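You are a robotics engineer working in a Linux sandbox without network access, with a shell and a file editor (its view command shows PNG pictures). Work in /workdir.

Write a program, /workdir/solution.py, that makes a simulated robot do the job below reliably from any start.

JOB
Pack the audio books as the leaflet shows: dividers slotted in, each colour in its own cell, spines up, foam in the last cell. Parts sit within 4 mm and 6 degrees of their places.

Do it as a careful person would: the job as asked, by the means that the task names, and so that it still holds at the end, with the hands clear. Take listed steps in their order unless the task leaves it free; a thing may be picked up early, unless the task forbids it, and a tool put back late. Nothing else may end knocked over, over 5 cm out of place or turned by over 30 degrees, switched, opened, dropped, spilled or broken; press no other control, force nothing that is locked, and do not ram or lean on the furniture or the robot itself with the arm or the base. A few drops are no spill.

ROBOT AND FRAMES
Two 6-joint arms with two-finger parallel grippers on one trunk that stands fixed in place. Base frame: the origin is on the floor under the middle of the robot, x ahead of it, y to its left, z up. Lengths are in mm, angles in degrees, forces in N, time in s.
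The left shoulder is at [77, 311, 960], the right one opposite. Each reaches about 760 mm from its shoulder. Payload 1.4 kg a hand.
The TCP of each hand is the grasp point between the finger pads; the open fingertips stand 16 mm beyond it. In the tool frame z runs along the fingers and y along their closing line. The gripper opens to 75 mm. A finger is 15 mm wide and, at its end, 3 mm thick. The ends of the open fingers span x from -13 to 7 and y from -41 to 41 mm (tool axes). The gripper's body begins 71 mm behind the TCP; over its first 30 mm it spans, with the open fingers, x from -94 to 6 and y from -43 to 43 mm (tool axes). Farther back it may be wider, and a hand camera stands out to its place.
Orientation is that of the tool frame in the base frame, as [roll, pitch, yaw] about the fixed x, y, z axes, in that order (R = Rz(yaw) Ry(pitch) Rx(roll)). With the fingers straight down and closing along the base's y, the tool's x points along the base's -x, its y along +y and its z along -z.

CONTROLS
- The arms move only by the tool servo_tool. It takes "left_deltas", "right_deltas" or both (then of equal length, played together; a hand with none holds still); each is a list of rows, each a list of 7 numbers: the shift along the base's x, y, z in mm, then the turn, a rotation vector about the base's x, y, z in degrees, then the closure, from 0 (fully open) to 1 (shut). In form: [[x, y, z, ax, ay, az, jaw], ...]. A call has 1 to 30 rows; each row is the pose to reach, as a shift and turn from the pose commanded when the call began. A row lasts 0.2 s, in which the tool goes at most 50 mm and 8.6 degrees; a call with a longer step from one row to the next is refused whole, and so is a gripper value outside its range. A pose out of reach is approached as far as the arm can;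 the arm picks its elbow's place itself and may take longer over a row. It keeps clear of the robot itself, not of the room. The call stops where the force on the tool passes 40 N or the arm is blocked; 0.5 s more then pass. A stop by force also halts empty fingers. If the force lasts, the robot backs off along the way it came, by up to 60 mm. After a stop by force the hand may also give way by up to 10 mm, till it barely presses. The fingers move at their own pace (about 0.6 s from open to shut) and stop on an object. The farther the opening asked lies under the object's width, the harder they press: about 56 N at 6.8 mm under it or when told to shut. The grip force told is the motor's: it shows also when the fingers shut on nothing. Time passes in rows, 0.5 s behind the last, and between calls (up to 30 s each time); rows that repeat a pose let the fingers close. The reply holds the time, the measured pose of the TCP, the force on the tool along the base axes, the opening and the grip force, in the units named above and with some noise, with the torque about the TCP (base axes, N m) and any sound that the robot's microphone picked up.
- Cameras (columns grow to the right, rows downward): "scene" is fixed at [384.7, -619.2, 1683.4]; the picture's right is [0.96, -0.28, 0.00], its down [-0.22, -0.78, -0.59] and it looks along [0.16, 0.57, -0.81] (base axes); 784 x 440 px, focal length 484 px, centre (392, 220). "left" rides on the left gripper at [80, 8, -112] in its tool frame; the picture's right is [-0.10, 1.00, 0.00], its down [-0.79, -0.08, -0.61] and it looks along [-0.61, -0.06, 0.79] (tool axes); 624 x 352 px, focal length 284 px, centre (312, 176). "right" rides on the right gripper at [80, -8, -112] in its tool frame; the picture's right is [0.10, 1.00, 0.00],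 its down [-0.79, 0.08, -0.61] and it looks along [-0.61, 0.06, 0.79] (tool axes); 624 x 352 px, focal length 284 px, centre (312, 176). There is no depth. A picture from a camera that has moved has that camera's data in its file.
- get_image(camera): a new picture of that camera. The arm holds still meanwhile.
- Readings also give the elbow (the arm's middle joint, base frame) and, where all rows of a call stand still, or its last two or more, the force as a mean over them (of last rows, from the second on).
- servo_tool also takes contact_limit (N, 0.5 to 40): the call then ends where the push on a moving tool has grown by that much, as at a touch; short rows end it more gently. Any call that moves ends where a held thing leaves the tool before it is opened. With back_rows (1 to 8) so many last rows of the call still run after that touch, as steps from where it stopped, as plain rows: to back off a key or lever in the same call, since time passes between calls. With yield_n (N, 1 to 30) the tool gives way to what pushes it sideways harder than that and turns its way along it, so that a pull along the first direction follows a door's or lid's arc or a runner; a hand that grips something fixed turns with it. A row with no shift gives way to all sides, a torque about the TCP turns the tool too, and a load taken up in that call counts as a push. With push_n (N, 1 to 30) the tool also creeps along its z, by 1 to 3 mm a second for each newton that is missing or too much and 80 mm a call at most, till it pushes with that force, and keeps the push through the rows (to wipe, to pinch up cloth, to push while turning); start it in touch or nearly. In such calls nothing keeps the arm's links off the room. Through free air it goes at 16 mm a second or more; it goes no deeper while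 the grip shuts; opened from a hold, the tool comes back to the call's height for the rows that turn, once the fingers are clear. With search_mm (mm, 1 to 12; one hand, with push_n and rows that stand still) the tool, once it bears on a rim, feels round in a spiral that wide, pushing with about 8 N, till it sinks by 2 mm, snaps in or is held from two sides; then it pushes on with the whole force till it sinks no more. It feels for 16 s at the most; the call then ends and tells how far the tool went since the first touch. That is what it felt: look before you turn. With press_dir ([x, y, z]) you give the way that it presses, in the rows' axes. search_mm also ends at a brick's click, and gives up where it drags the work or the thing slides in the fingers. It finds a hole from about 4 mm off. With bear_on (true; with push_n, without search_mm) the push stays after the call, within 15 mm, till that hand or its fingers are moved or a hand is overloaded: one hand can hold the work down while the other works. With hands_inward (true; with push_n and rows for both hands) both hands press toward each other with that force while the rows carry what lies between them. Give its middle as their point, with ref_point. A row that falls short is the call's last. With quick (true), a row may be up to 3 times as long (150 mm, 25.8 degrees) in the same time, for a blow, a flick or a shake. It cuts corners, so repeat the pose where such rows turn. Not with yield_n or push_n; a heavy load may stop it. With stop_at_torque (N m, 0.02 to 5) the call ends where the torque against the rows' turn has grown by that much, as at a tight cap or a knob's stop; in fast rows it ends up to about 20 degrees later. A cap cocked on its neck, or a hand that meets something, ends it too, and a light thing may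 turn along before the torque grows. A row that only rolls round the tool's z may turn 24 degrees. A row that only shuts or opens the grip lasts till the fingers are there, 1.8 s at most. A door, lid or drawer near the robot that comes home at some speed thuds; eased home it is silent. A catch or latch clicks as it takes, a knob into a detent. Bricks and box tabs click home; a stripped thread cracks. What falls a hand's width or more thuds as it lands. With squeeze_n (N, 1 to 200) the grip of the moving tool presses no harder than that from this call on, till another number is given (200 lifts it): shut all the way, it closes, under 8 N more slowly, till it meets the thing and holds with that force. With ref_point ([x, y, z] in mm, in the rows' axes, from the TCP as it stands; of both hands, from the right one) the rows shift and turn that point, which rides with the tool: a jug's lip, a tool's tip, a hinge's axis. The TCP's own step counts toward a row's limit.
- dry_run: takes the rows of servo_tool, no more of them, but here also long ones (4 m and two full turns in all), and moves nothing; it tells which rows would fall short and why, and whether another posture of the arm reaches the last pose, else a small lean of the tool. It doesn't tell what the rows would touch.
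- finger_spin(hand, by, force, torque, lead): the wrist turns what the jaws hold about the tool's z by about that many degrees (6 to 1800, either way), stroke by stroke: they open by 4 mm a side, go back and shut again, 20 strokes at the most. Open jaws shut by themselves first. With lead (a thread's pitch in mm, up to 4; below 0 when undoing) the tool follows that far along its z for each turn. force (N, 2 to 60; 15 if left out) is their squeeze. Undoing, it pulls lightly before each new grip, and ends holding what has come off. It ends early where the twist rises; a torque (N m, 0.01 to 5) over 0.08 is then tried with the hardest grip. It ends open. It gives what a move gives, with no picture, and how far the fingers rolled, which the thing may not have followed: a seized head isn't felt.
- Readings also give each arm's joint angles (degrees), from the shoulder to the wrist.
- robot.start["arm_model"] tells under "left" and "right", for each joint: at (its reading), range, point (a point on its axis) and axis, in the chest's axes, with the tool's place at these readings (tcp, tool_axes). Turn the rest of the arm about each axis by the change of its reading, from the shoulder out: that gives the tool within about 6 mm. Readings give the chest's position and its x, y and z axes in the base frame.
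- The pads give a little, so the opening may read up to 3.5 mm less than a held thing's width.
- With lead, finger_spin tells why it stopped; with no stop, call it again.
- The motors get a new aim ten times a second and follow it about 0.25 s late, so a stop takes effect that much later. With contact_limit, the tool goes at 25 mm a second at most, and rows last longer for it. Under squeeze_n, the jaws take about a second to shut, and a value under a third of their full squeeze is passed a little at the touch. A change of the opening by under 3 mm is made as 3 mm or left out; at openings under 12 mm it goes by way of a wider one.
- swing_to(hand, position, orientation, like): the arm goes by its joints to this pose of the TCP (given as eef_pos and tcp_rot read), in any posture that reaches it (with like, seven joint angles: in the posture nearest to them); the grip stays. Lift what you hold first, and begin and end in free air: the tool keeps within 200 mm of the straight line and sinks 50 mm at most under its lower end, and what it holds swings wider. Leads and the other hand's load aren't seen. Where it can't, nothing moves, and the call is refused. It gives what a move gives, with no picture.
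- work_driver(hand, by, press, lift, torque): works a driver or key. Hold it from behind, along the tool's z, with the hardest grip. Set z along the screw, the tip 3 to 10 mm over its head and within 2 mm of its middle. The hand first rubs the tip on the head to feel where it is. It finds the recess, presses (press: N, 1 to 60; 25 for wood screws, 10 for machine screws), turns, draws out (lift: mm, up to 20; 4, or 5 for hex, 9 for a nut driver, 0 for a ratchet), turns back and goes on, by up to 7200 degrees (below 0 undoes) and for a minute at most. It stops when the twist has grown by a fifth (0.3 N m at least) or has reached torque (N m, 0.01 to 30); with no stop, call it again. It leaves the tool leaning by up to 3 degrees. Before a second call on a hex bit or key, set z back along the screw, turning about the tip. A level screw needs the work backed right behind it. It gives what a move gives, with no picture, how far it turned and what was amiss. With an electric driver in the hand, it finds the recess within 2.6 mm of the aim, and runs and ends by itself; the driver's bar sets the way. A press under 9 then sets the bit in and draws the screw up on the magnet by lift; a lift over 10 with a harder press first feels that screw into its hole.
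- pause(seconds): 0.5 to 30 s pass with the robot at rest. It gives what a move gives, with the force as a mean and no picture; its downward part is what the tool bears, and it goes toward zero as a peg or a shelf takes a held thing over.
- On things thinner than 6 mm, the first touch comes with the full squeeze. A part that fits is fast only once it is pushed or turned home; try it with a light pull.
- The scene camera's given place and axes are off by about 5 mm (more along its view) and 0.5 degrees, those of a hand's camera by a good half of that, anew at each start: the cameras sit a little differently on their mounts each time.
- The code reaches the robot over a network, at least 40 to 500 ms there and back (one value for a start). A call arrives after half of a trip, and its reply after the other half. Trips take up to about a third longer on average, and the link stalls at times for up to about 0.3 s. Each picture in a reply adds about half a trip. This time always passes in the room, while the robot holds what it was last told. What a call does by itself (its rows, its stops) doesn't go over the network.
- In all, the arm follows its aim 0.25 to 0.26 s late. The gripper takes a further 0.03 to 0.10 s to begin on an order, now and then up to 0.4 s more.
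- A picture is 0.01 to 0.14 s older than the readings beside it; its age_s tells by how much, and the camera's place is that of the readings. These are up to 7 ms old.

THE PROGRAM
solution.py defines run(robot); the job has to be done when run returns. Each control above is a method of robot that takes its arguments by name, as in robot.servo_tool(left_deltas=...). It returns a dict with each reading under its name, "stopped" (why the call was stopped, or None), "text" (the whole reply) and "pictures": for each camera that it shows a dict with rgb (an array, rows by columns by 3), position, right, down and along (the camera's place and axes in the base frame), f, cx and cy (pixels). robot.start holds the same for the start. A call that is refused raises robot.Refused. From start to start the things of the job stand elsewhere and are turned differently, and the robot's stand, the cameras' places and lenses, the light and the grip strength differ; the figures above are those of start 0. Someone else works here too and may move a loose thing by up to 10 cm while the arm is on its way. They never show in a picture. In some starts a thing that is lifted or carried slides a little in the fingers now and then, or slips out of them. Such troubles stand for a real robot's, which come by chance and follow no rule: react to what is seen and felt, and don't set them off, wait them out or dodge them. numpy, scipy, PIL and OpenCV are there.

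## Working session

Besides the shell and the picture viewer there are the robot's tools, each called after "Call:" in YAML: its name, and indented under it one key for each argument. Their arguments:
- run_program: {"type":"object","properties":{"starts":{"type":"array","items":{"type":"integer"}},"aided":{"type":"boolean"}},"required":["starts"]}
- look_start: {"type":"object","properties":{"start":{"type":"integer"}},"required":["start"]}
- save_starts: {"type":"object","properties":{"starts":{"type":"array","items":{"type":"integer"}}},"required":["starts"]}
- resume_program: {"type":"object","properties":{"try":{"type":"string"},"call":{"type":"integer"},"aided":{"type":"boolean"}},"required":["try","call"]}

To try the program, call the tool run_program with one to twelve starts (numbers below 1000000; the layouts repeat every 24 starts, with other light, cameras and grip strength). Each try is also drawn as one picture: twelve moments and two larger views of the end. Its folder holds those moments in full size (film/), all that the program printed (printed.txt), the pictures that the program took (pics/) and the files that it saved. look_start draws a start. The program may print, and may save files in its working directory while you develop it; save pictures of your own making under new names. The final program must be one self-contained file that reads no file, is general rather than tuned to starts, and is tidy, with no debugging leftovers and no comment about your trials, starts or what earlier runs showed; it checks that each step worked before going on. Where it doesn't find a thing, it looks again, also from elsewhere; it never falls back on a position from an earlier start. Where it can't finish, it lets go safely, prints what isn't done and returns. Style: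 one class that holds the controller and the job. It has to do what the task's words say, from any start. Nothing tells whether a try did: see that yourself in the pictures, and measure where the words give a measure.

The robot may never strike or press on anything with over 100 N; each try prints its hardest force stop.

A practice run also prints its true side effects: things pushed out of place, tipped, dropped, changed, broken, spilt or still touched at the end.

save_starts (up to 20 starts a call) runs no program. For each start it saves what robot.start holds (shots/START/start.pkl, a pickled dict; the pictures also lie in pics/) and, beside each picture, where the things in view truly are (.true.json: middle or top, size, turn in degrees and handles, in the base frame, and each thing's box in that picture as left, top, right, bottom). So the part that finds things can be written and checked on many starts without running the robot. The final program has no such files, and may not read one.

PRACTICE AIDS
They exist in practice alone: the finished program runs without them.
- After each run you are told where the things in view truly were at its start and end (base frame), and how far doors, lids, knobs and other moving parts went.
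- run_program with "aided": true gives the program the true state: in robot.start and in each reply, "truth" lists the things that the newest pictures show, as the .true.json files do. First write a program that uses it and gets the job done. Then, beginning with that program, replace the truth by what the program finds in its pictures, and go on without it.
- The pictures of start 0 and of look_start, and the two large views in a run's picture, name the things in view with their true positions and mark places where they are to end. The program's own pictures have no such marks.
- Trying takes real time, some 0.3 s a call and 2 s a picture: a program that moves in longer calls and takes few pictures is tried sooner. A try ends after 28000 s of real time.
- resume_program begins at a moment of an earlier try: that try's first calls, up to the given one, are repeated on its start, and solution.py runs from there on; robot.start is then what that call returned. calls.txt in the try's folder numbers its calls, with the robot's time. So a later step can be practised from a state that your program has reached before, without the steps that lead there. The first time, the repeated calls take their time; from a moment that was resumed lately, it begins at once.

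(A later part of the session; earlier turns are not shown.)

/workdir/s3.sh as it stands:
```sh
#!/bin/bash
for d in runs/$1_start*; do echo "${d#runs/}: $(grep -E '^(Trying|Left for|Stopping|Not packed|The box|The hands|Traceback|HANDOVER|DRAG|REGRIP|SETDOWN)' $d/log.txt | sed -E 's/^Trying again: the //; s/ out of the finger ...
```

Call:
run_program:
  starts: [552,553,554,555,556,557,558,559,560,561,562,563]

```text
start 552: the program ran to its end; ended at 1001 s after 532 calls; force stops 0; side effects: none; picture: runs/056_start552/film.png
truly, at the start (base frame, mm): cassette box middle [622.0, 27.0, 768.0], turned -96.0 degrees; comb divider middle [445.0, 392.0, 770.0], turned 0.0 degrees; cross divider middle [445.0, 432.0, 770.0], turned 0.0 degrees; cross divider middle [445.0, -332.0, 770.0], turned 0.0 degrees; cross divider middle [445.0, -372.0, 770.0], turned 0.0 degrees; boxed cassette middle [379.0, -205.0, 781.0], turned -90.0 degrees; boxed cassette middle [511.0, 345.0, 781.0], turned -90.0 degrees; boxed cassette middle [511.0, -285.0, 781.0], turned -90.0 degrees; boxed cassette middle [511.0, 305.0, 781.0], turned -90.0 degrees; boxed cassette middle [379.0, -245.0, 781.0], turned -90.0 degrees; boxed cassette middle [379.0, 345.0, 781.0], turned -90.0 degrees; boxed cassette middle [379.0, -285.0, 781.0], turned -90.0 degrees; boxed cassette middle [511.0, 265.0, 781.0], turned -90.0 degrees; boxed cassette middle [379.0, 305.0, 781.0], turned -90.0 degrees; boxed cassette middle [511.0, -205.0, 781.0], turned -90.0 degrees; boxed cassette middle [379.0, -165.0, 781.0], turned -90.0 degrees
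truly, at the end (base frame, mm): cassette box middle [419.0, 1.0, 768.0], turned -88.0 degrees; comb divider middle [420.0, 2.0, 773.0], turned -88.0 degrees; cross divider middle [421.0, -40.0, 773.0], turned 2.0 degrees; boxed cassette middle [475.0, 74.0, 784.0], turned -88.0 degrees; boxed cassette middle [477.0, 54.0, 784.0], turned -88.0 degrees; boxed cassette middle [476.0, 33.0, 784.0], turned -88.0 degrees; boxed cassette middle [477.0, 13.0, 784.0], turned -88.0 degrees; boxed cassette middle [479.0, -7.0, 784.0], turned -88.0 degrees; boxed cassette middle [479.0, -28.0, 784.0], turned -88.0 degrees; boxed cassette middle [480.0, -49.0, 784.0], turned -88.0 degrees; boxed cassette middle [480.0, -68.0, 784.0], turned -88.0 degrees; boxed cassette middle [362.0, 50.0, 784.0], turned -88.0 degrees; boxed cassette middle [358.0, 70.0, 784.0], turned -88.0 degrees; boxed cassette middle [360.0, 9.0, 784.0], turned -88.0 degrees; boxed cassette middle [363.0, 29.0, 784.0], turned -88.0 degrees; boxed cassette middle [364.0, -32.0, 784.0], turned -88.0 degrees

start 553: the program ran to its end; ended at 1759 s after 823 calls; force stops 0; side effects: none; picture: runs/056_start553/film.png
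truly, at the start (base frame, mm): cassette box middle [697.0, -3.0, 768.0], turned 92.0 degrees; comb divider middle [495.0, 392.0, 770.0], turned 0.0 degrees; cross divider middle [495.0, 432.0, 770.0], turned 0.0 degrees; cross divider middle [495.0, -332.0, 770.0], turned 0.0 degrees; cross divider middle [495.0, -372.0, 770.0], turned 0.0 degrees; boxed cassette middle [429.0, -205.0, 781.0], turned -90.0 degrees; boxed cassette middle [561.0, 345.0, 781.0], turned -90.0 degrees; boxed cassette middle [561.0, -285.0, 781.0], turned -90.0 degrees; boxed cassette middle [561.0, 305.0, 781.0], turned -90.0 degrees; boxed cassette middle [429.0, -245.0, 781.0], turned -90.0 degrees; boxed cassette middle [429.0, 345.0, 781.0], turned -90.0 degrees; boxed cassette middle [429.0, -285.0, 781.0], turned -90.0 degrees; boxed cassette middle [561.0, 265.0, 781.0], turned -90.0 degrees; boxed cassette middle [429.0, 305.0, 781.0], turned -90.0 degrees; boxed cassette middle [561.0, -205.0, 781.0], turned -90.0 degrees; boxed cassette middle [429.0, -165.0, 781.0], turned -90.0 degrees
truly, at the end (base frame, mm): cassette box middle [452.0, -4.0, 768.0], turned 89.0 degrees; comb divider middle [450.0, -4.0, 773.0], turned 89.0 degrees; cross divider middle [452.0, 38.0, 773.0], turned -1.0 degrees; cross divider middle [452.0, -4.0, 773.0], turned -1.0 degrees; cross divider middle [451.0, -44.0, 773.0], turned -1.0 degrees; boxed cassette middle [392.0, -74.0, 784.0], turned -90.0 degrees; boxed cassette middle [393.0, -54.0, 784.0], turned -91.0 degrees; boxed cassette middle [392.0, -33.0, 784.0], turned -91.0 degrees; boxed cassette middle [394.0, -14.0, 784.0], turned -91.0 degrees; boxed cassette middle [392.0, 9.0, 784.0], turned -90.0 degrees; boxed cassette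 middle [394.0, 28.0, 784.0], turned -91.0 degrees; boxed cassette middle [394.0, 49.0, 784.0], turned -90.0 degrees; boxed cassette middle [394.0, 67.0, 784.0], turned -91.0 degrees; boxed cassette middle [508.0, -55.0, 784.0], turned -91.0 degrees; boxed cassette middle [509.0, -75.0, 784.0], turned -91.0 degrees; boxed cassette middle [510.0, -15.0, 784.0], turned -91.0 degrees

start 554: the program ran to its end; ended at 1028 s after 547 calls; force stops 0; side effects: none; picture: runs/056_start554/film.png
truly, at the start (base frame, mm): cassette box middle [597.0, 65.0, 768.0], turned -87.0 degrees; comb divider middle [495.0, 441.0, 770.0], turned 0.0 degrees; cross divider middle [495.0, 481.0, 770.0], turned 0.0 degrees; cross divider middle [495.0, -282.0, 770.0], turned 0.0 degrees; cross divider middle [495.0, -322.0, 770.0], turned 0.0 degrees; boxed cassette middle [429.0, -155.0, 781.0], turned -90.0 degrees; boxed cassette middle [561.0, 394.0, 781.0], turned -90.0 degrees; boxed cassette middle [561.0, -235.0, 781.0], turned -90.0 degrees; boxed cassette middle [561.0, 354.0, 781.0], turned -90.0 degrees; boxed cassette middle [429.0, -195.0, 781.0], turned -90.0 degrees; boxed cassette middle [429.0, 394.0, 781.0], turned -90.0 degrees; boxed cassette middle [429.0, -235.0, 781.0], turned -90.0 degrees; boxed cassette middle [561.0, 314.0, 781.0], turned -90.0 degrees; boxed cassette middle [429.0, 354.0, 781.0], turned -90.0 degrees; boxed cassette middle [561.0, -155.0, 781.0], turned -90.0 degrees; boxed cassette middle [429.0, -115.0, 781.0], turned -90.0 degrees
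truly, at the end (base frame, mm): cassette box middle [451.0, 24.0, 768.0], turned -89.0 degrees; comb divider middle [452.0, 24.0, 773.0], turned -89.0 degrees; cross divider middle [452.0, 24.0, 773.0], turned 1.0 degrees; cross divider middle [453.0, -17.0, 773.0], turned 1.0 degrees; boxed cassette middle [506.0, 96.0, 784.0], turned -89.0 degrees; boxed cassette middle [509.0, 78.0, 784.0], turned -89.0 degrees; boxed cassette middle [508.0, 56.0, 784.0], turned -89.0 degrees; boxed cassette middle [510.0, 35.0, 784.0], turned -89.0 degrees; boxed cassette middle [510.0, 14.0, 784.0], turned -88.0 degrees; boxed cassette middle [511.0, -5.0, 784.0], turned -89.0 degrees; boxed cassette middle [511.0, -26.0, 784.0], turned -89.0 degrees; boxed cassette middle [512.0, -45.0, 784.0], turned -89.0 degrees; boxed cassette middle [394.0, 76.0, 784.0], turned -89.0 degrees; boxed cassette middle [392.0, 93.0, 784.0], turned -89.0 degrees; boxed cassette middle [393.0, 33.0, 784.0], turned -89.0 degrees; boxed cassette middle [392.0, 55.0, 784.0], turned -89.0 degrees

start 555: the program ran to its end; ended at 1190 s after 593 calls; force stops 0; side effects: none; picture: runs/056_start555/film.png
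truly, at the start (base frame, mm): cassette box middle [623.0, 49.0, 768.0], turned -101.0 degrees; comb divider middle [495.0, 392.0, 770.0], turned 0.0 degrees; cross divider middle [495.0, 432.0, 770.0], turned 0.0 degrees; cross divider middle [495.0, -332.0, 770.0], turned 0.0 degrees; cross divider middle [495.0, -372.0, 770.0], turned 0.0 degrees; boxed cassette middle [429.0, -205.0, 781.0], turned -90.0 degrees; boxed cassette middle [561.0, 345.0, 781.0], turned -90.0 degrees; boxed cassette middle [561.0, -285.0, 781.0], turned -90.0 degrees; boxed cassette middle [561.0, 305.0, 781.0], turned -90.0 degrees; boxed cassette middle [429.0, -245.0, 781.0], turned -90.0 degrees; boxed cassette middle [429.0, 345.0, 781.0], turned -90.0 degrees; boxed cassette middle [429.0, -285.0, 781.0], turned -90.0 degrees; boxed cassette middle [561.0, 265.0, 781.0], turned -90.0 degrees; boxed cassette middle [429.0, 305.0, 781.0], turned -90.0 degrees; boxed cassette middle [561.0, -205.0, 781.0], turned -90.0 degrees; boxed cassette middle [429.0, -165.0, 781.0], turned -90.0 degrees
truly, at the end (base frame, mm): cassette box middle [454.0, -4.0, 768.0], turned -89.0 degrees; comb divider middle [454.0, -3.0, 773.0], turned -89.0 degrees; cross divider middle [455.0, -4.0, 773.0], turned 1.0 degrees; cross divider middle [455.0, -45.0, 773.0], turned 1.0 degrees; boxed cassette middle [509.0, 68.0, 784.0], turned -89.0 degrees; boxed cassette middle [512.0, 50.0, 784.0], turned -89.0 degrees; boxed cassette middle [511.0, 26.0, 784.0], turned -89.0 degrees; boxed cassette middle [511.0, 7.0, 784.0], turned -89.0 degrees; boxed cassette middle [513.0, -15.0, 784.0], turned -90.0 degrees; boxed cassette middle [513.0, -35.0, 784.0], turned -89.0 degrees; boxed cassette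 middle [513.0, -56.0, 784.0], turned -89.0 degrees; boxed cassette middle [511.0, -74.0, 784.0], turned -89.0 degrees; boxed cassette middle [396.0, 47.0, 784.0], turned -89.0 degrees; boxed cassette middle [395.0, 66.0, 784.0], turned -90.0 degrees; boxed cassette middle [396.0, 5.0, 784.0], turned -89.0 degrees; boxed cassette middle [396.0, 26.0, 784.0], turned -89.0 degrees

start 556: the program ran to its end; ended at 1148 s after 539 calls; force stops 0; side effects: none; picture: runs/056_start556/film.png
truly, at the start (base frame, mm): cassette box middle [619.0, 57.0, 768.0], turned -78.0 degrees; comb divider middle [445.0, 442.0, 770.0], turned 0.0 degrees; cross divider middle [445.0, 482.0, 770.0], turned 0.0 degrees; cross divider middle [445.0, -282.0, 770.0], turned 0.0 degrees; cross divider middle [445.0, -322.0, 770.0], turned 0.0 degrees; boxed cassette middle [379.0, -155.0, 781.0], turned -90.0 degrees; boxed cassette middle [511.0, 395.0, 781.0], turned -90.0 degrees; boxed cassette middle [511.0, -235.0, 781.0], turned -90.0 degrees; boxed cassette middle [511.0, 355.0, 781.0], turned -90.0 degrees; boxed cassette middle [379.0, -195.0, 781.0], turned -90.0 degrees; boxed cassette middle [379.0, 395.0, 781.0], turned -90.0 degrees; boxed cassette middle [379.0, -235.0, 781.0], turned -90.0 degrees; boxed cassette middle [511.0, 315.0, 781.0], turned -90.0 degrees; boxed cassette middle [379.0, 355.0, 781.0], turned -90.0 degrees; boxed cassette middle [511.0, -155.0, 781.0], turned -90.0 degrees; boxed cassette middle [379.0, -115.0, 781.0], turned -90.0 degrees
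truly, at the end (base frame, mm): cassette box middle [402.0, 20.0, 768.0], turned -89.0 degrees; comb divider middle [403.0, 19.0, 773.0], turned -89.0 degrees; cross divider middle [403.0, -22.0, 773.0], turned 1.0 degrees; boxed cassette middle [459.0, 91.0, 784.0], turned -88.0 degrees; boxed cassette middle [460.0, 72.0, 784.0], turned -88.0 degrees; boxed cassette middle [460.0, 49.0, 784.0], turned -89.0 degrees; boxed cassette middle [461.0, 30.0, 784.0], turned -89.0 degrees; boxed cassette middle [461.0, 9.0, 784.0], turned -89.0 degrees; boxed cassette middle [462.0, -10.0, 784.0], turned -89.0 degrees; boxed cassette middle [461.0, -33.0, 784.0], turned -89.0 degrees; boxed cassette middle [462.0, -50.0, 784.0], turned -89.0 degrees; boxed cassette middle [346.0, 70.0, 784.0], turned -90.0 degrees; boxed cassette middle [342.0, 89.0, 784.0], turned -90.0 degrees; boxed cassette middle [345.0, 29.0, 784.0], turned -90.0 degrees; boxed cassette middle [346.0, 48.0, 784.0], turned -90.0 degrees; boxed cassette middle [348.0, -13.0, 784.0], turned -89.0 degrees

start 557: the program ran to its end; ended at 2034 s after 803 calls; force stops 0; side effects: tapes red0 on the floor; picture: runs/056_start557/film.png
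truly, at the start (base frame, mm): cassette box middle [635.0, 62.0, 768.0], turned -108.0 degrees; comb divider middle [495.0, 442.0, 770.0], turned 0.0 degrees; cross divider middle [495.0, 482.0, 770.0], turned 0.0 degrees; cross divider middle [495.0, -282.0, 770.0], turned 0.0 degrees; cross divider middle [495.0, -322.0, 770.0], turned 0.0 degrees; boxed cassette middle [429.0, -155.0, 781.0], turned -90.0 degrees; boxed cassette middle [561.0, 395.0, 781.0], turned -90.0 degrees; boxed cassette middle [561.0, -235.0, 781.0], turned -90.0 degrees; boxed cassette middle [561.0, 355.0, 781.0], turned -90.0 degrees; boxed cassette middle [429.0, -195.0, 781.0], turned -90.0 degrees; boxed cassette middle [429.0, 395.0, 781.0], turned -90.0 degrees; boxed cassette middle [429.0, -235.0, 781.0], turned -90.0 degrees; boxed cassette middle [561.0, 315.0, 781.0], turned -90.0 degrees; boxed cassette middle [429.0, 355.0, 781.0], turned -90.0 degrees; boxed cassette middle [561.0, -155.0, 781.0], turned -90.0 degrees; boxed cassette middle [429.0, -115.0, 781.0], turned -90.0 degrees
truly, at the end (base frame, mm): cassette box middle [454.0, 23.0, 768.0], turned -88.0 degrees; comb divider middle [455.0, 23.0, 773.0], turned -88.0 degrees; cross divider middle [455.0, -19.0, 773.0], turned 2.0 degrees; boxed cassette middle [512.0, 76.0, 784.0], turned -88.0 degrees; boxed cassette middle [511.0, 55.0, 784.0], turned -88.0 degrees; boxed cassette middle [513.0, 34.0, 784.0], turned -88.0 degrees; boxed cassette middle [513.0, 14.0, 784.0], turned -88.0 degrees; boxed cassette middle [514.0, -7.0, 784.0], turned -88.0 degrees; boxed cassette middle [515.0, -27.0, 784.0], turned -88.0 degrees; boxed cassette middle [514.0, -46.0, 784.0], turned -88.0 degrees; boxed cassette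 middle [397.0, 73.0, 784.0], turned -89.0 degrees; boxed cassette middle [394.0, 91.0, 784.0], turned -89.0 degrees; boxed cassette middle [395.0, 31.0, 784.0], turned -89.0 degrees; boxed cassette middle [396.0, 50.0, 784.0], turned -89.0 degrees; boxed cassette middle [397.0, -10.0, 784.0], turned -88.0 degrees; boxed cassette middle [396.0, 9.0, 784.0], turned -88.0 degrees

start 558: the program ran to its end; ended at 1119 s after 539 calls; force stops 0; side effects: none; picture: runs/056_start558/film.png
truly, at the start (base frame, mm): cassette box middle [598.0, 40.0, 768.0], turned -106.0 degrees; comb divider middle [395.0, 392.0, 770.0], turned 0.0 degrees; cross divider middle [395.0, 432.0, 770.0], turned 0.0 degrees; cross divider middle [395.0, -332.0, 770.0], turned 0.0 degrees; cross divider middle [395.0, -372.0, 770.0], turned 0.0 degrees; boxed cassette middle [329.0, -205.0, 781.0], turned -90.0 degrees; boxed cassette middle [461.0, 345.0, 781.0], turned -90.0 degrees; boxed cassette middle [461.0, -285.0, 781.0], turned -90.0 degrees; boxed cassette middle [461.0, 305.0, 781.0], turned -90.0 degrees; boxed cassette middle [329.0, -245.0, 781.0], turned -90.0 degrees; boxed cassette middle [329.0, 345.0, 781.0], turned -90.0 degrees; boxed cassette middle [329.0, -285.0, 781.0], turned -90.0 degrees; boxed cassette middle [461.0, 265.0, 781.0], turned -90.0 degrees; boxed cassette middle [329.0, 305.0, 781.0], turned -90.0 degrees; boxed cassette middle [461.0, -205.0, 781.0], turned -90.0 degrees; boxed cassette middle [329.0, -165.0, 781.0], turned -90.0 degrees
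truly, at the end (base frame, mm): cassette box middle [416.0, 6.0, 768.0], turned -90.0 degrees; comb divider middle [418.0, 5.0, 773.0], turned -90.0 degrees; cross divider middle [416.0, 5.0, 773.0], turned 0.0 degrees; cross divider middle [418.0, -36.0, 773.0], turned 0.0 degrees; boxed cassette middle [474.0, 76.0, 784.0], turned -90.0 degrees; boxed cassette middle [475.0, 57.0, 784.0], turned -90.0 degrees; boxed cassette middle [475.0, 36.0, 784.0], turned -90.0 degrees; boxed cassette middle [475.0, 16.0, 784.0], turned -90.0 degrees; boxed cassette middle [475.0, -6.0, 784.0], turned -90.0 degrees; boxed cassette middle [474.0, -24.0, 784.0], turned -90.0 degrees; boxed cassette middle [476.0, -46.0, 784.0], turned -90.0 degrees; boxed cassette middle [475.0, -65.0, 784.0], turned -90.0 degrees; boxed cassette middle [359.0, 56.0, 784.0], turned -90.0 degrees; boxed cassette middle [359.0, 75.0, 784.0], turned -90.0 degrees; boxed cassette middle [359.0, 16.0, 784.0], turned -90.0 degrees; boxed cassette middle [361.0, 36.0, 784.0], turned -90.0 degrees

start 559: the program ran to its end; ended at 1135 s after 583 calls; force stops 0; side effects: none; picture: runs/056_start559/film.png
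truly, at the start (base frame, mm): cassette box middle [646.0, 91.0, 768.0], turned -89.0 degrees; comb divider middle [495.0, 442.0, 770.0], turned 0.0 degrees; cross divider middle [495.0, 482.0, 770.0], turned 0.0 degrees; cross divider middle [495.0, -282.0, 770.0], turned 0.0 degrees; cross divider middle [495.0, -322.0, 770.0], turned 0.0 degrees; boxed cassette middle [429.0, -155.0, 781.0], turned -90.0 degrees; boxed cassette middle [561.0, 395.0, 781.0], turned -90.0 degrees; boxed cassette middle [561.0, -235.0, 781.0], turned -90.0 degrees; boxed cassette middle [561.0, 355.0, 781.0], turned -90.0 degrees; boxed cassette middle [429.0, -195.0, 781.0], turned -90.0 degrees; boxed cassette middle [429.0, 395.0, 781.0], turned -90.0 degrees; boxed cassette middle [429.0, -235.0, 781.0], turned -90.0 degrees; boxed cassette middle [561.0, 315.0, 781.0], turned -90.0 degrees; boxed cassette middle [429.0, 355.0, 781.0], turned -90.0 degrees; boxed cassette middle [561.0, -155.0, 781.0], turned -90.0 degrees; boxed cassette middle [429.0, -115.0, 781.0], turned -90.0 degrees
truly, at the end (base frame, mm): cassette box middle [451.0, 21.0, 768.0], turned -90.0 degrees; comb divider middle [452.0, 21.0, 773.0], turned -89.0 degrees; cross divider middle [452.0, 20.0, 773.0], turned 0.0 degrees; cross divider middle [452.0, -21.0, 773.0], turned 1.0 degrees; boxed cassette middle [509.0, 92.0, 784.0], turned -90.0 degrees; boxed cassette middle [510.0, 72.0, 784.0], turned -90.0 degrees; boxed cassette middle [510.0, 51.0, 784.0], turned -90.0 degrees; boxed cassette middle [510.0, 33.0, 784.0], turned -90.0 degrees; boxed cassette middle [508.0, 10.0, 784.0], turned -90.0 degrees; boxed cassette middle [511.0, -10.0, 784.0], turned -90.0 degrees; boxed cassette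 middle [509.0, -31.0, 784.0], turned -90.0 degrees; boxed cassette middle [511.0, -49.0, 784.0], turned -90.0 degrees; boxed cassette middle [392.0, 72.0, 784.0], turned -90.0 degrees; boxed cassette middle [392.0, 90.0, 784.0], turned -91.0 degrees; boxed cassette middle [393.0, 30.0, 784.0], turned -90.0 degrees; boxed cassette middle [393.0, 50.0, 784.0], turned -89.0 degrees

start 560: the program ran to its end; ended at 1043 s after 540 calls; force stops 0; side effects: none; picture: runs/056_start560/film.png
truly, at the start (base frame, mm): cassette box middle [589.0, 17.0, 768.0], turned -97.0 degrees; comb divider middle [395.0, 392.0, 770.0], turned 0.0 degrees; cross divider middle [395.0, 432.0, 770.0], turned 0.0 degrees; cross divider middle [395.0, -332.0, 770.0], turned 0.0 degrees; cross divider middle [395.0, -372.0, 770.0], turned 0.0 degrees; boxed cassette middle [329.0, -205.0, 781.0], turned -90.0 degrees; boxed cassette middle [461.0, 345.0, 781.0], turned -90.0 degrees; boxed cassette middle [461.0, -285.0, 781.0], turned -90.0 degrees; boxed cassette middle [461.0, 305.0, 781.0], turned -90.0 degrees; boxed cassette middle [329.0, -245.0, 781.0], turned -90.0 degrees; boxed cassette middle [329.0, 345.0, 781.0], turned -90.0 degrees; boxed cassette middle [329.0, -285.0, 781.0], turned -90.0 degrees; boxed cassette middle [461.0, 265.0, 781.0], turned -90.0 degrees; boxed cassette middle [329.0, 305.0, 781.0], turned -90.0 degrees; boxed cassette middle [461.0, -205.0, 781.0], turned -90.0 degrees; boxed cassette middle [329.0, -165.0, 781.0], turned -90.0 degrees
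truly, at the end (base frame, mm): cassette box middle [402.0, 7.0, 768.0], turned -90.0 degrees; comb divider middle [403.0, 7.0, 773.0], turned -90.0 degrees; cross divider middle [402.0, 7.0, 773.0], turned 0.0 degrees; cross divider middle [403.0, -34.0, 773.0], turned 0.0 degrees; boxed cassette middle [459.0, 78.0, 784.0], turned -90.0 degrees; boxed cassette middle [461.0, 58.0, 784.0], turned -90.0 degrees; boxed cassette middle [460.0, 37.0, 784.0], turned -90.0 degrees; boxed cassette middle [461.0, 17.0, 784.0], turned -90.0 degrees; boxed cassette middle [460.0, -4.0, 784.0], turned -90.0 degrees; boxed cassette middle [461.0, -23.0, 784.0], turned -90.0 degrees; boxed cassette middle [461.0, -44.0, 784.0], turned -90.0 degrees; boxed cassette middle [462.0, -63.0, 784.0], turned -90.0 degrees; boxed cassette middle [344.0, 58.0, 784.0], turned -90.0 degrees; boxed cassette middle [343.0, 78.0, 784.0], turned -89.0 degrees; boxed cassette middle [343.0, 16.0, 784.0], turned -90.0 degrees; boxed cassette middle [344.0, 37.0, 784.0], turned -90.0 degrees

start 561: the program ran to its end; ended at 1064 s after 540 calls; force stops 0; side effects: none; picture: runs/056_start561/film.png
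truly, at the start (base frame, mm): cassette box middle [647.0, 32.0, 768.0], turned 87.0 degrees; comb divider middle [495.0, 392.0, 770.0], turned 0.0 degrees; cross divider middle [495.0, 432.0, 770.0], turned 0.0 degrees; cross divider middle [495.0, -332.0, 770.0], turned 0.0 degrees; cross divider middle [495.0, -372.0, 770.0], turned 0.0 degrees; boxed cassette middle [429.0, -205.0, 781.0], turned -90.0 degrees; boxed cassette middle [561.0, 345.0, 781.0], turned -90.0 degrees; boxed cassette middle [561.0, -285.0, 781.0], turned -90.0 degrees; boxed cassette middle [561.0, 305.0, 781.0], turned -90.0 degrees; boxed cassette middle [429.0, -245.0, 781.0], turned -90.0 degrees; boxed cassette middle [429.0, 345.0, 781.0], turned -90.0 degrees; boxed cassette middle [429.0, -285.0, 781.0], turned -90.0 degrees; boxed cassette middle [561.0, 265.0, 781.0], turned -90.0 degrees; boxed cassette middle [429.0, 305.0, 781.0], turned -90.0 degrees; boxed cassette middle [561.0, -205.0, 781.0], turned -90.0 degrees; boxed cassette middle [429.0, -165.0, 781.0], turned -90.0 degrees
truly, at the end (base frame, mm): cassette box middle [450.0, 0.0, 768.0], turned 90.0 degrees; comb divider middle [449.0, 0.0, 773.0], turned -90.0 degrees; cross divider middle [450.0, 0.0, 773.0], turned 0.0 degrees; cross divider middle [450.0, -41.0, 773.0], turned 0.0 degrees; boxed cassette middle [392.0, -71.0, 784.0], turned -91.0 degrees; boxed cassette middle [391.0, -51.0, 784.0], turned -90.0 degrees; boxed cassette middle [391.0, -30.0, 784.0], turned -90.0 degrees; boxed cassette middle [392.0, -10.0, 784.0], turned -90.0 degrees; boxed cassette middle [391.0, 11.0, 784.0], turned -90.0 degrees; boxed cassette middle [391.0, 32.0, 784.0], turned -91.0 degrees; boxed cassette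 middle [392.0, 53.0, 784.0], turned -91.0 degrees; boxed cassette middle [391.0, 71.0, 784.0], turned -91.0 degrees; boxed cassette middle [506.0, -52.0, 784.0], turned -90.0 degrees; boxed cassette middle [508.0, -71.0, 784.0], turned -90.0 degrees; boxed cassette middle [508.0, -10.0, 784.0], turned -91.0 degrees; boxed cassette middle [507.0, -30.0, 784.0], turned -90.0 degrees

start 562: the program ran to its end; ended at 2062 s after 818 calls; force stops 0; side effects: none; picture: runs/056_start562/film.png
truly, at the start (base frame, mm): cassette box middle [636.0, 51.0, 768.0], turned -91.0 degrees; comb divider middle [495.0, 442.0, 770.0], turned 0.0 degrees; cross divider middle [495.0, 482.0, 770.0], turned 0.0 degrees; cross divider middle [495.0, -282.0, 770.0], turned 0.0 degrees; cross divider middle [495.0, -322.0, 770.0], turned 0.0 degrees; boxed cassette middle [429.0, -155.0, 781.0], turned -90.0 degrees; boxed cassette middle [561.0, 395.0, 781.0], turned -90.0 degrees; boxed cassette middle [561.0, -235.0, 781.0], turned -90.0 degrees; boxed cassette middle [561.0, 355.0, 781.0], turned -90.0 degrees; boxed cassette middle [429.0, -195.0, 781.0], turned -90.0 degrees; boxed cassette middle [429.0, 395.0, 781.0], turned -90.0 degrees; boxed cassette middle [429.0, -235.0, 781.0], turned -90.0 degrees; boxed cassette middle [561.0, 315.0, 781.0], turned -90.0 degrees; boxed cassette middle [429.0, 355.0, 781.0], turned -90.0 degrees; boxed cassette middle [561.0, -155.0, 781.0], turned -90.0 degrees; boxed cassette middle [429.0, -115.0, 781.0], turned -90.0 degrees
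truly, at the end (base frame, mm): cassette box middle [453.0, 26.0, 768.0], turned -89.0 degrees; comb divider middle [454.0, 26.0, 773.0], turned -88.0 degrees; cross divider middle [453.0, 26.0, 773.0], turned 2.0 degrees; cross divider middle [454.0, -16.0, 773.0], turned 1.0 degrees; boxed cassette middle [509.0, 80.0, 784.0], turned -89.0 degrees; boxed cassette middle [508.0, 99.0, 784.0], turned -89.0 degrees; boxed cassette middle [509.0, 59.0, 784.0], turned -89.0 degrees; boxed cassette middle [512.0, 40.0, 784.0], turned -88.0 degrees; boxed cassette middle [512.0, 18.0, 784.0], turned -88.0 degrees; boxed cassette middle [513.0, -2.0, 784.0], turned -88.0 degrees; boxed cassette middle [513.0, -25.0, 784.0], turned -89.0 degrees; boxed cassette middle [514.0, -43.0, 784.0], turned -89.0 degrees; boxed cassette middle [395.0, 78.0, 784.0], turned -88.0 degrees; boxed cassette middle [393.0, 95.0, 784.0], turned -88.0 degrees; boxed cassette middle [395.0, 35.0, 784.0], turned -88.0 degrees; boxed cassette middle [394.0, 56.0, 784.0], turned -89.0 degrees

start 563: the program ran to its end; ended at 1146 s after 572 calls; force stops 0; side effects: none; picture: runs/056_start563/film.png
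truly, at the start (base frame, mm): cassette box middle [597.0, 41.0, 768.0], turned -99.0 degrees; comb divider middle [395.0, 442.0, 770.0], turned 0.0 degrees; cross divider middle [395.0, 482.0, 770.0], turned 0.0 degrees; cross divider middle [395.0, -282.0, 770.0], turned 0.0 degrees; cross divider middle [395.0, -322.0, 770.0], turned 0.0 degrees; boxed cassette middle [329.0, -155.0, 781.0], turned -90.0 degrees; boxed cassette middle [461.0, 395.0, 781.0], turned -90.0 degrees; boxed cassette middle [461.0, -235.0, 781.0], turned -90.0 degrees; boxed cassette middle [461.0, 355.0, 781.0], turned -90.0 degrees; boxed cassette middle [329.0, -195.0, 781.0], turned -90.0 degrees; boxed cassette middle [329.0, 395.0, 781.0], turned -90.0 degrees; boxed cassette middle [329.0, -235.0, 781.0], turned -90.0 degrees; boxed cassette middle [461.0, 315.0, 781.0], turned -90.0 degrees; boxed cassette middle [329.0, 355.0, 781.0], turned -90.0 degrees; boxed cassette middle [461.0, -155.0, 781.0], turned -90.0 degrees; boxed cassette middle [329.0, -115.0, 781.0], turned -90.0 degrees
truly, at the end (base frame, mm): cassette box middle [424.0, 19.0, 768.0], turned -90.0 degrees; comb divider middle [425.0, 19.0, 773.0], turned -90.0 degrees; cross divider middle [426.0, -23.0, 773.0], turned 0.0 degrees; boxed cassette middle [481.0, 90.0, 784.0], turned -90.0 degrees; boxed cassette middle [482.0, 70.0, 784.0], turned -89.0 degrees; boxed cassette middle [483.0, 49.0, 784.0], turned -90.0 degrees; boxed cassette middle [481.0, 30.0, 784.0], turned -90.0 degrees; boxed cassette middle [483.0, 9.0, 784.0], turned -90.0 degrees; boxed cassette middle [484.0, -11.0, 784.0], turned -90.0 degrees; boxed cassette middle [483.0, -32.0, 784.0], turned -90.0 degrees; boxed cassette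 middle [481.0, -51.0, 784.0], turned -90.0 degrees; boxed cassette middle [367.0, 69.0, 784.0], turned -89.0 degrees; boxed cassette middle [366.0, 90.0, 784.0], turned -90.0 degrees; boxed cassette middle [367.0, 29.0, 784.0], turned -90.0 degrees; boxed cassette middle [366.0, 49.0, 784.0], turned -90.0 degrees; boxed cassette middle [369.0, -13.0, 784.0], turned -90.0 degrees
```

```bash
cd /workdir; ./s3.sh 056; grep -v "^      " runs/056_start557/log.txt | sed -n '/GRIP red/,$p' | head -40 | cut -c1-200
```

```text
056_start552: OK;
056_start553: far end of the comb divider doesn't go in;8 comb divider caught on the rim;Left for later: the comb divider caught on the rim;SETDOWN comb;2 fingers missed the comb divider;HANDOVER comb;blue has slid between the fingers;SETDOWN blue;green caught on the rim;green has slid between the fingers;SETDOWN green;far end of the purple doesn't go in;purple has slid between the fingers;SETDOWN purple;left hand doesn't get to its place;OK;
056_start554: yellow slipped;OK;
056_start555: right hand doesn't get to its place;SETDOWN foam;OK;
056_start556: OK;
056_start557: comb divider slipped;cross divider has slid between the fingers;REGRIP cross;red slipped;4 Left for later: the red isn't found;Stopping: a step of the leaflet can't be finished;Not packed: red, foam;
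056_start558: OK;
056_start559: SETDOWN foam;OK;
056_start560: orange slipped;OK;
056_start561: OK;
056_start562: red slipped;2 fingers don't get down to the red;DRAG False red;Left for later: the red can't be gripped where it is;fingers don't get down to the yellow;yellow has slid between the fingers;SETDOWN yellow;3 green slipped;SETDOWN foam;OK;
056_start563: red doesn't go down;OK;
GRIP red cassette left at=[-12.    0.   69.4] tilt=18 lean=0 roll=0 open=36 serves=True cost=18 #166
   closed 16.2
   glide [ 60.2 370.4 119.6] [169.2 367.9 118.4] #174
   seen [  6.2  58.7 120.1] [113.8  58.8 137.6] in hand [-11.9  -0.3  69.4   0.1 162.9   0.2] #178
   settle [ 7.6 56.9 83.4] [115.6  57.   98.5] #184
   glide [ 7.1 56.9 44.7] [115.1  56.7  59.4] #185
   seen [ 7.2 58.6 44.2] [115.3  58.1  57.9] in hand [-11.4  -0.4  69.6   0.2 162.6   0.3] #187
   glide [ 1.3 56.5 36.2] [110.3  56.9  37. ] #188
   seen [ 1.8 56.5 35. ] [110.8  57.4  36.9] in hand [-11.1  -0.6  70.1   0.4 163.1   0.4] #190
   glide [ 4.1 51.4 13.6] [113.1  51.6  14.1] #191
   seen [ 3.4 51.7 14. ] [112.4  52.   13.6] in hand [-10.9  -0.6  69.5   0.4 162.6   0.4] #193
INSPECT red cassette m=0.80 [ 0.7  1.4 -0.1  1.5 -0.1  0.1] True #197
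GRIP red cassette right at=[-34.    0.   69.2] tilt=33 lean=0 roll=0 open=36 serves=True cost=33 #197
   closed 16.2
   !! call 206 429.1 stopped in row 13 (right hand): the held thing left the tool; the commanded pose is now the measured one [[395.5, -158.5, 906.9]]
Trying again: the red cassette slipped out of the fingers
   !! call 207 430.3 heard: thud [[395.1, -158.3, 906.8]]
SEARCH 2 red cassette [ 435.1 -164.2  848.1]
FOUND False -116 red cassette [597.1 -91.7 833.3  75.3   3.3 -43.7] m=0.22
SEARCH 3 red cassette [ 435.1 -164.2  848.1]
FOUND False -31 red cassette [ 451.3 -320.2  758.5  -22.5    1.9    0. ] m=0.48
SEARCH 4 red cassette [496.1 367.4   0.4]
FOUND False -45 red cassette [581.3 573.1 750.3 -38.9 -23.9  83. ] m=0.31
SEARCH 5 red cassette [ 501.1 -223.1    0.6]
FOUND False -160 red cassette [ 664.6 -490.2  752.1  -59.1   -7.6   32.3] m=0.35
SEARCH 6 red cassette [458.6  13.4   2.3]
FOUND False 12 red cassette [314.5  37.6 739.2  -3.6   1.6 -87.6] m=0.35
SEARCH 7 red cassette [686.1 367.4   0.4]
FOUND False -4 red cassette [944.7 485.3 761.7  87.7   8.9 -17.2] m=0.22
SEARCH 8 red cassette [ 691.1 -223.1    0.6]
FOUND False -14 red cassette [ 889.9 -129.8  755.4  -65.4  -35.1   70. ] m=0.41
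SEARCH 9 red cassette [648.6  13.4   2.3]
FOUND False 14 red cassette [744.3 112.9 750.7  39.6 -34.1 -82.5] m=0.03
SEARCH 10 red cassette [ 435.1 -164.2  848.1]
FOUND False -108 red cassette [ 430.5 -228.5  759.     2.    -0.5    0.5] m=0.22
Left for later: the red cassette isn't found
GRIP yellow cassette left at=[-12.    0.   69.4] tilt=18 lean=0 roll=0 open=36 serves=True cost=18 #275
   closed 16.2
   glide [ 60.9 332.  117.6] [169.9 328.9 116.1] #284
   seen [  0.5  17.1 106.7] [109.2  14.8 113.7] in hand [-11.5  -0.1  70.3  -0.1 158.8  -0.1] #287
```

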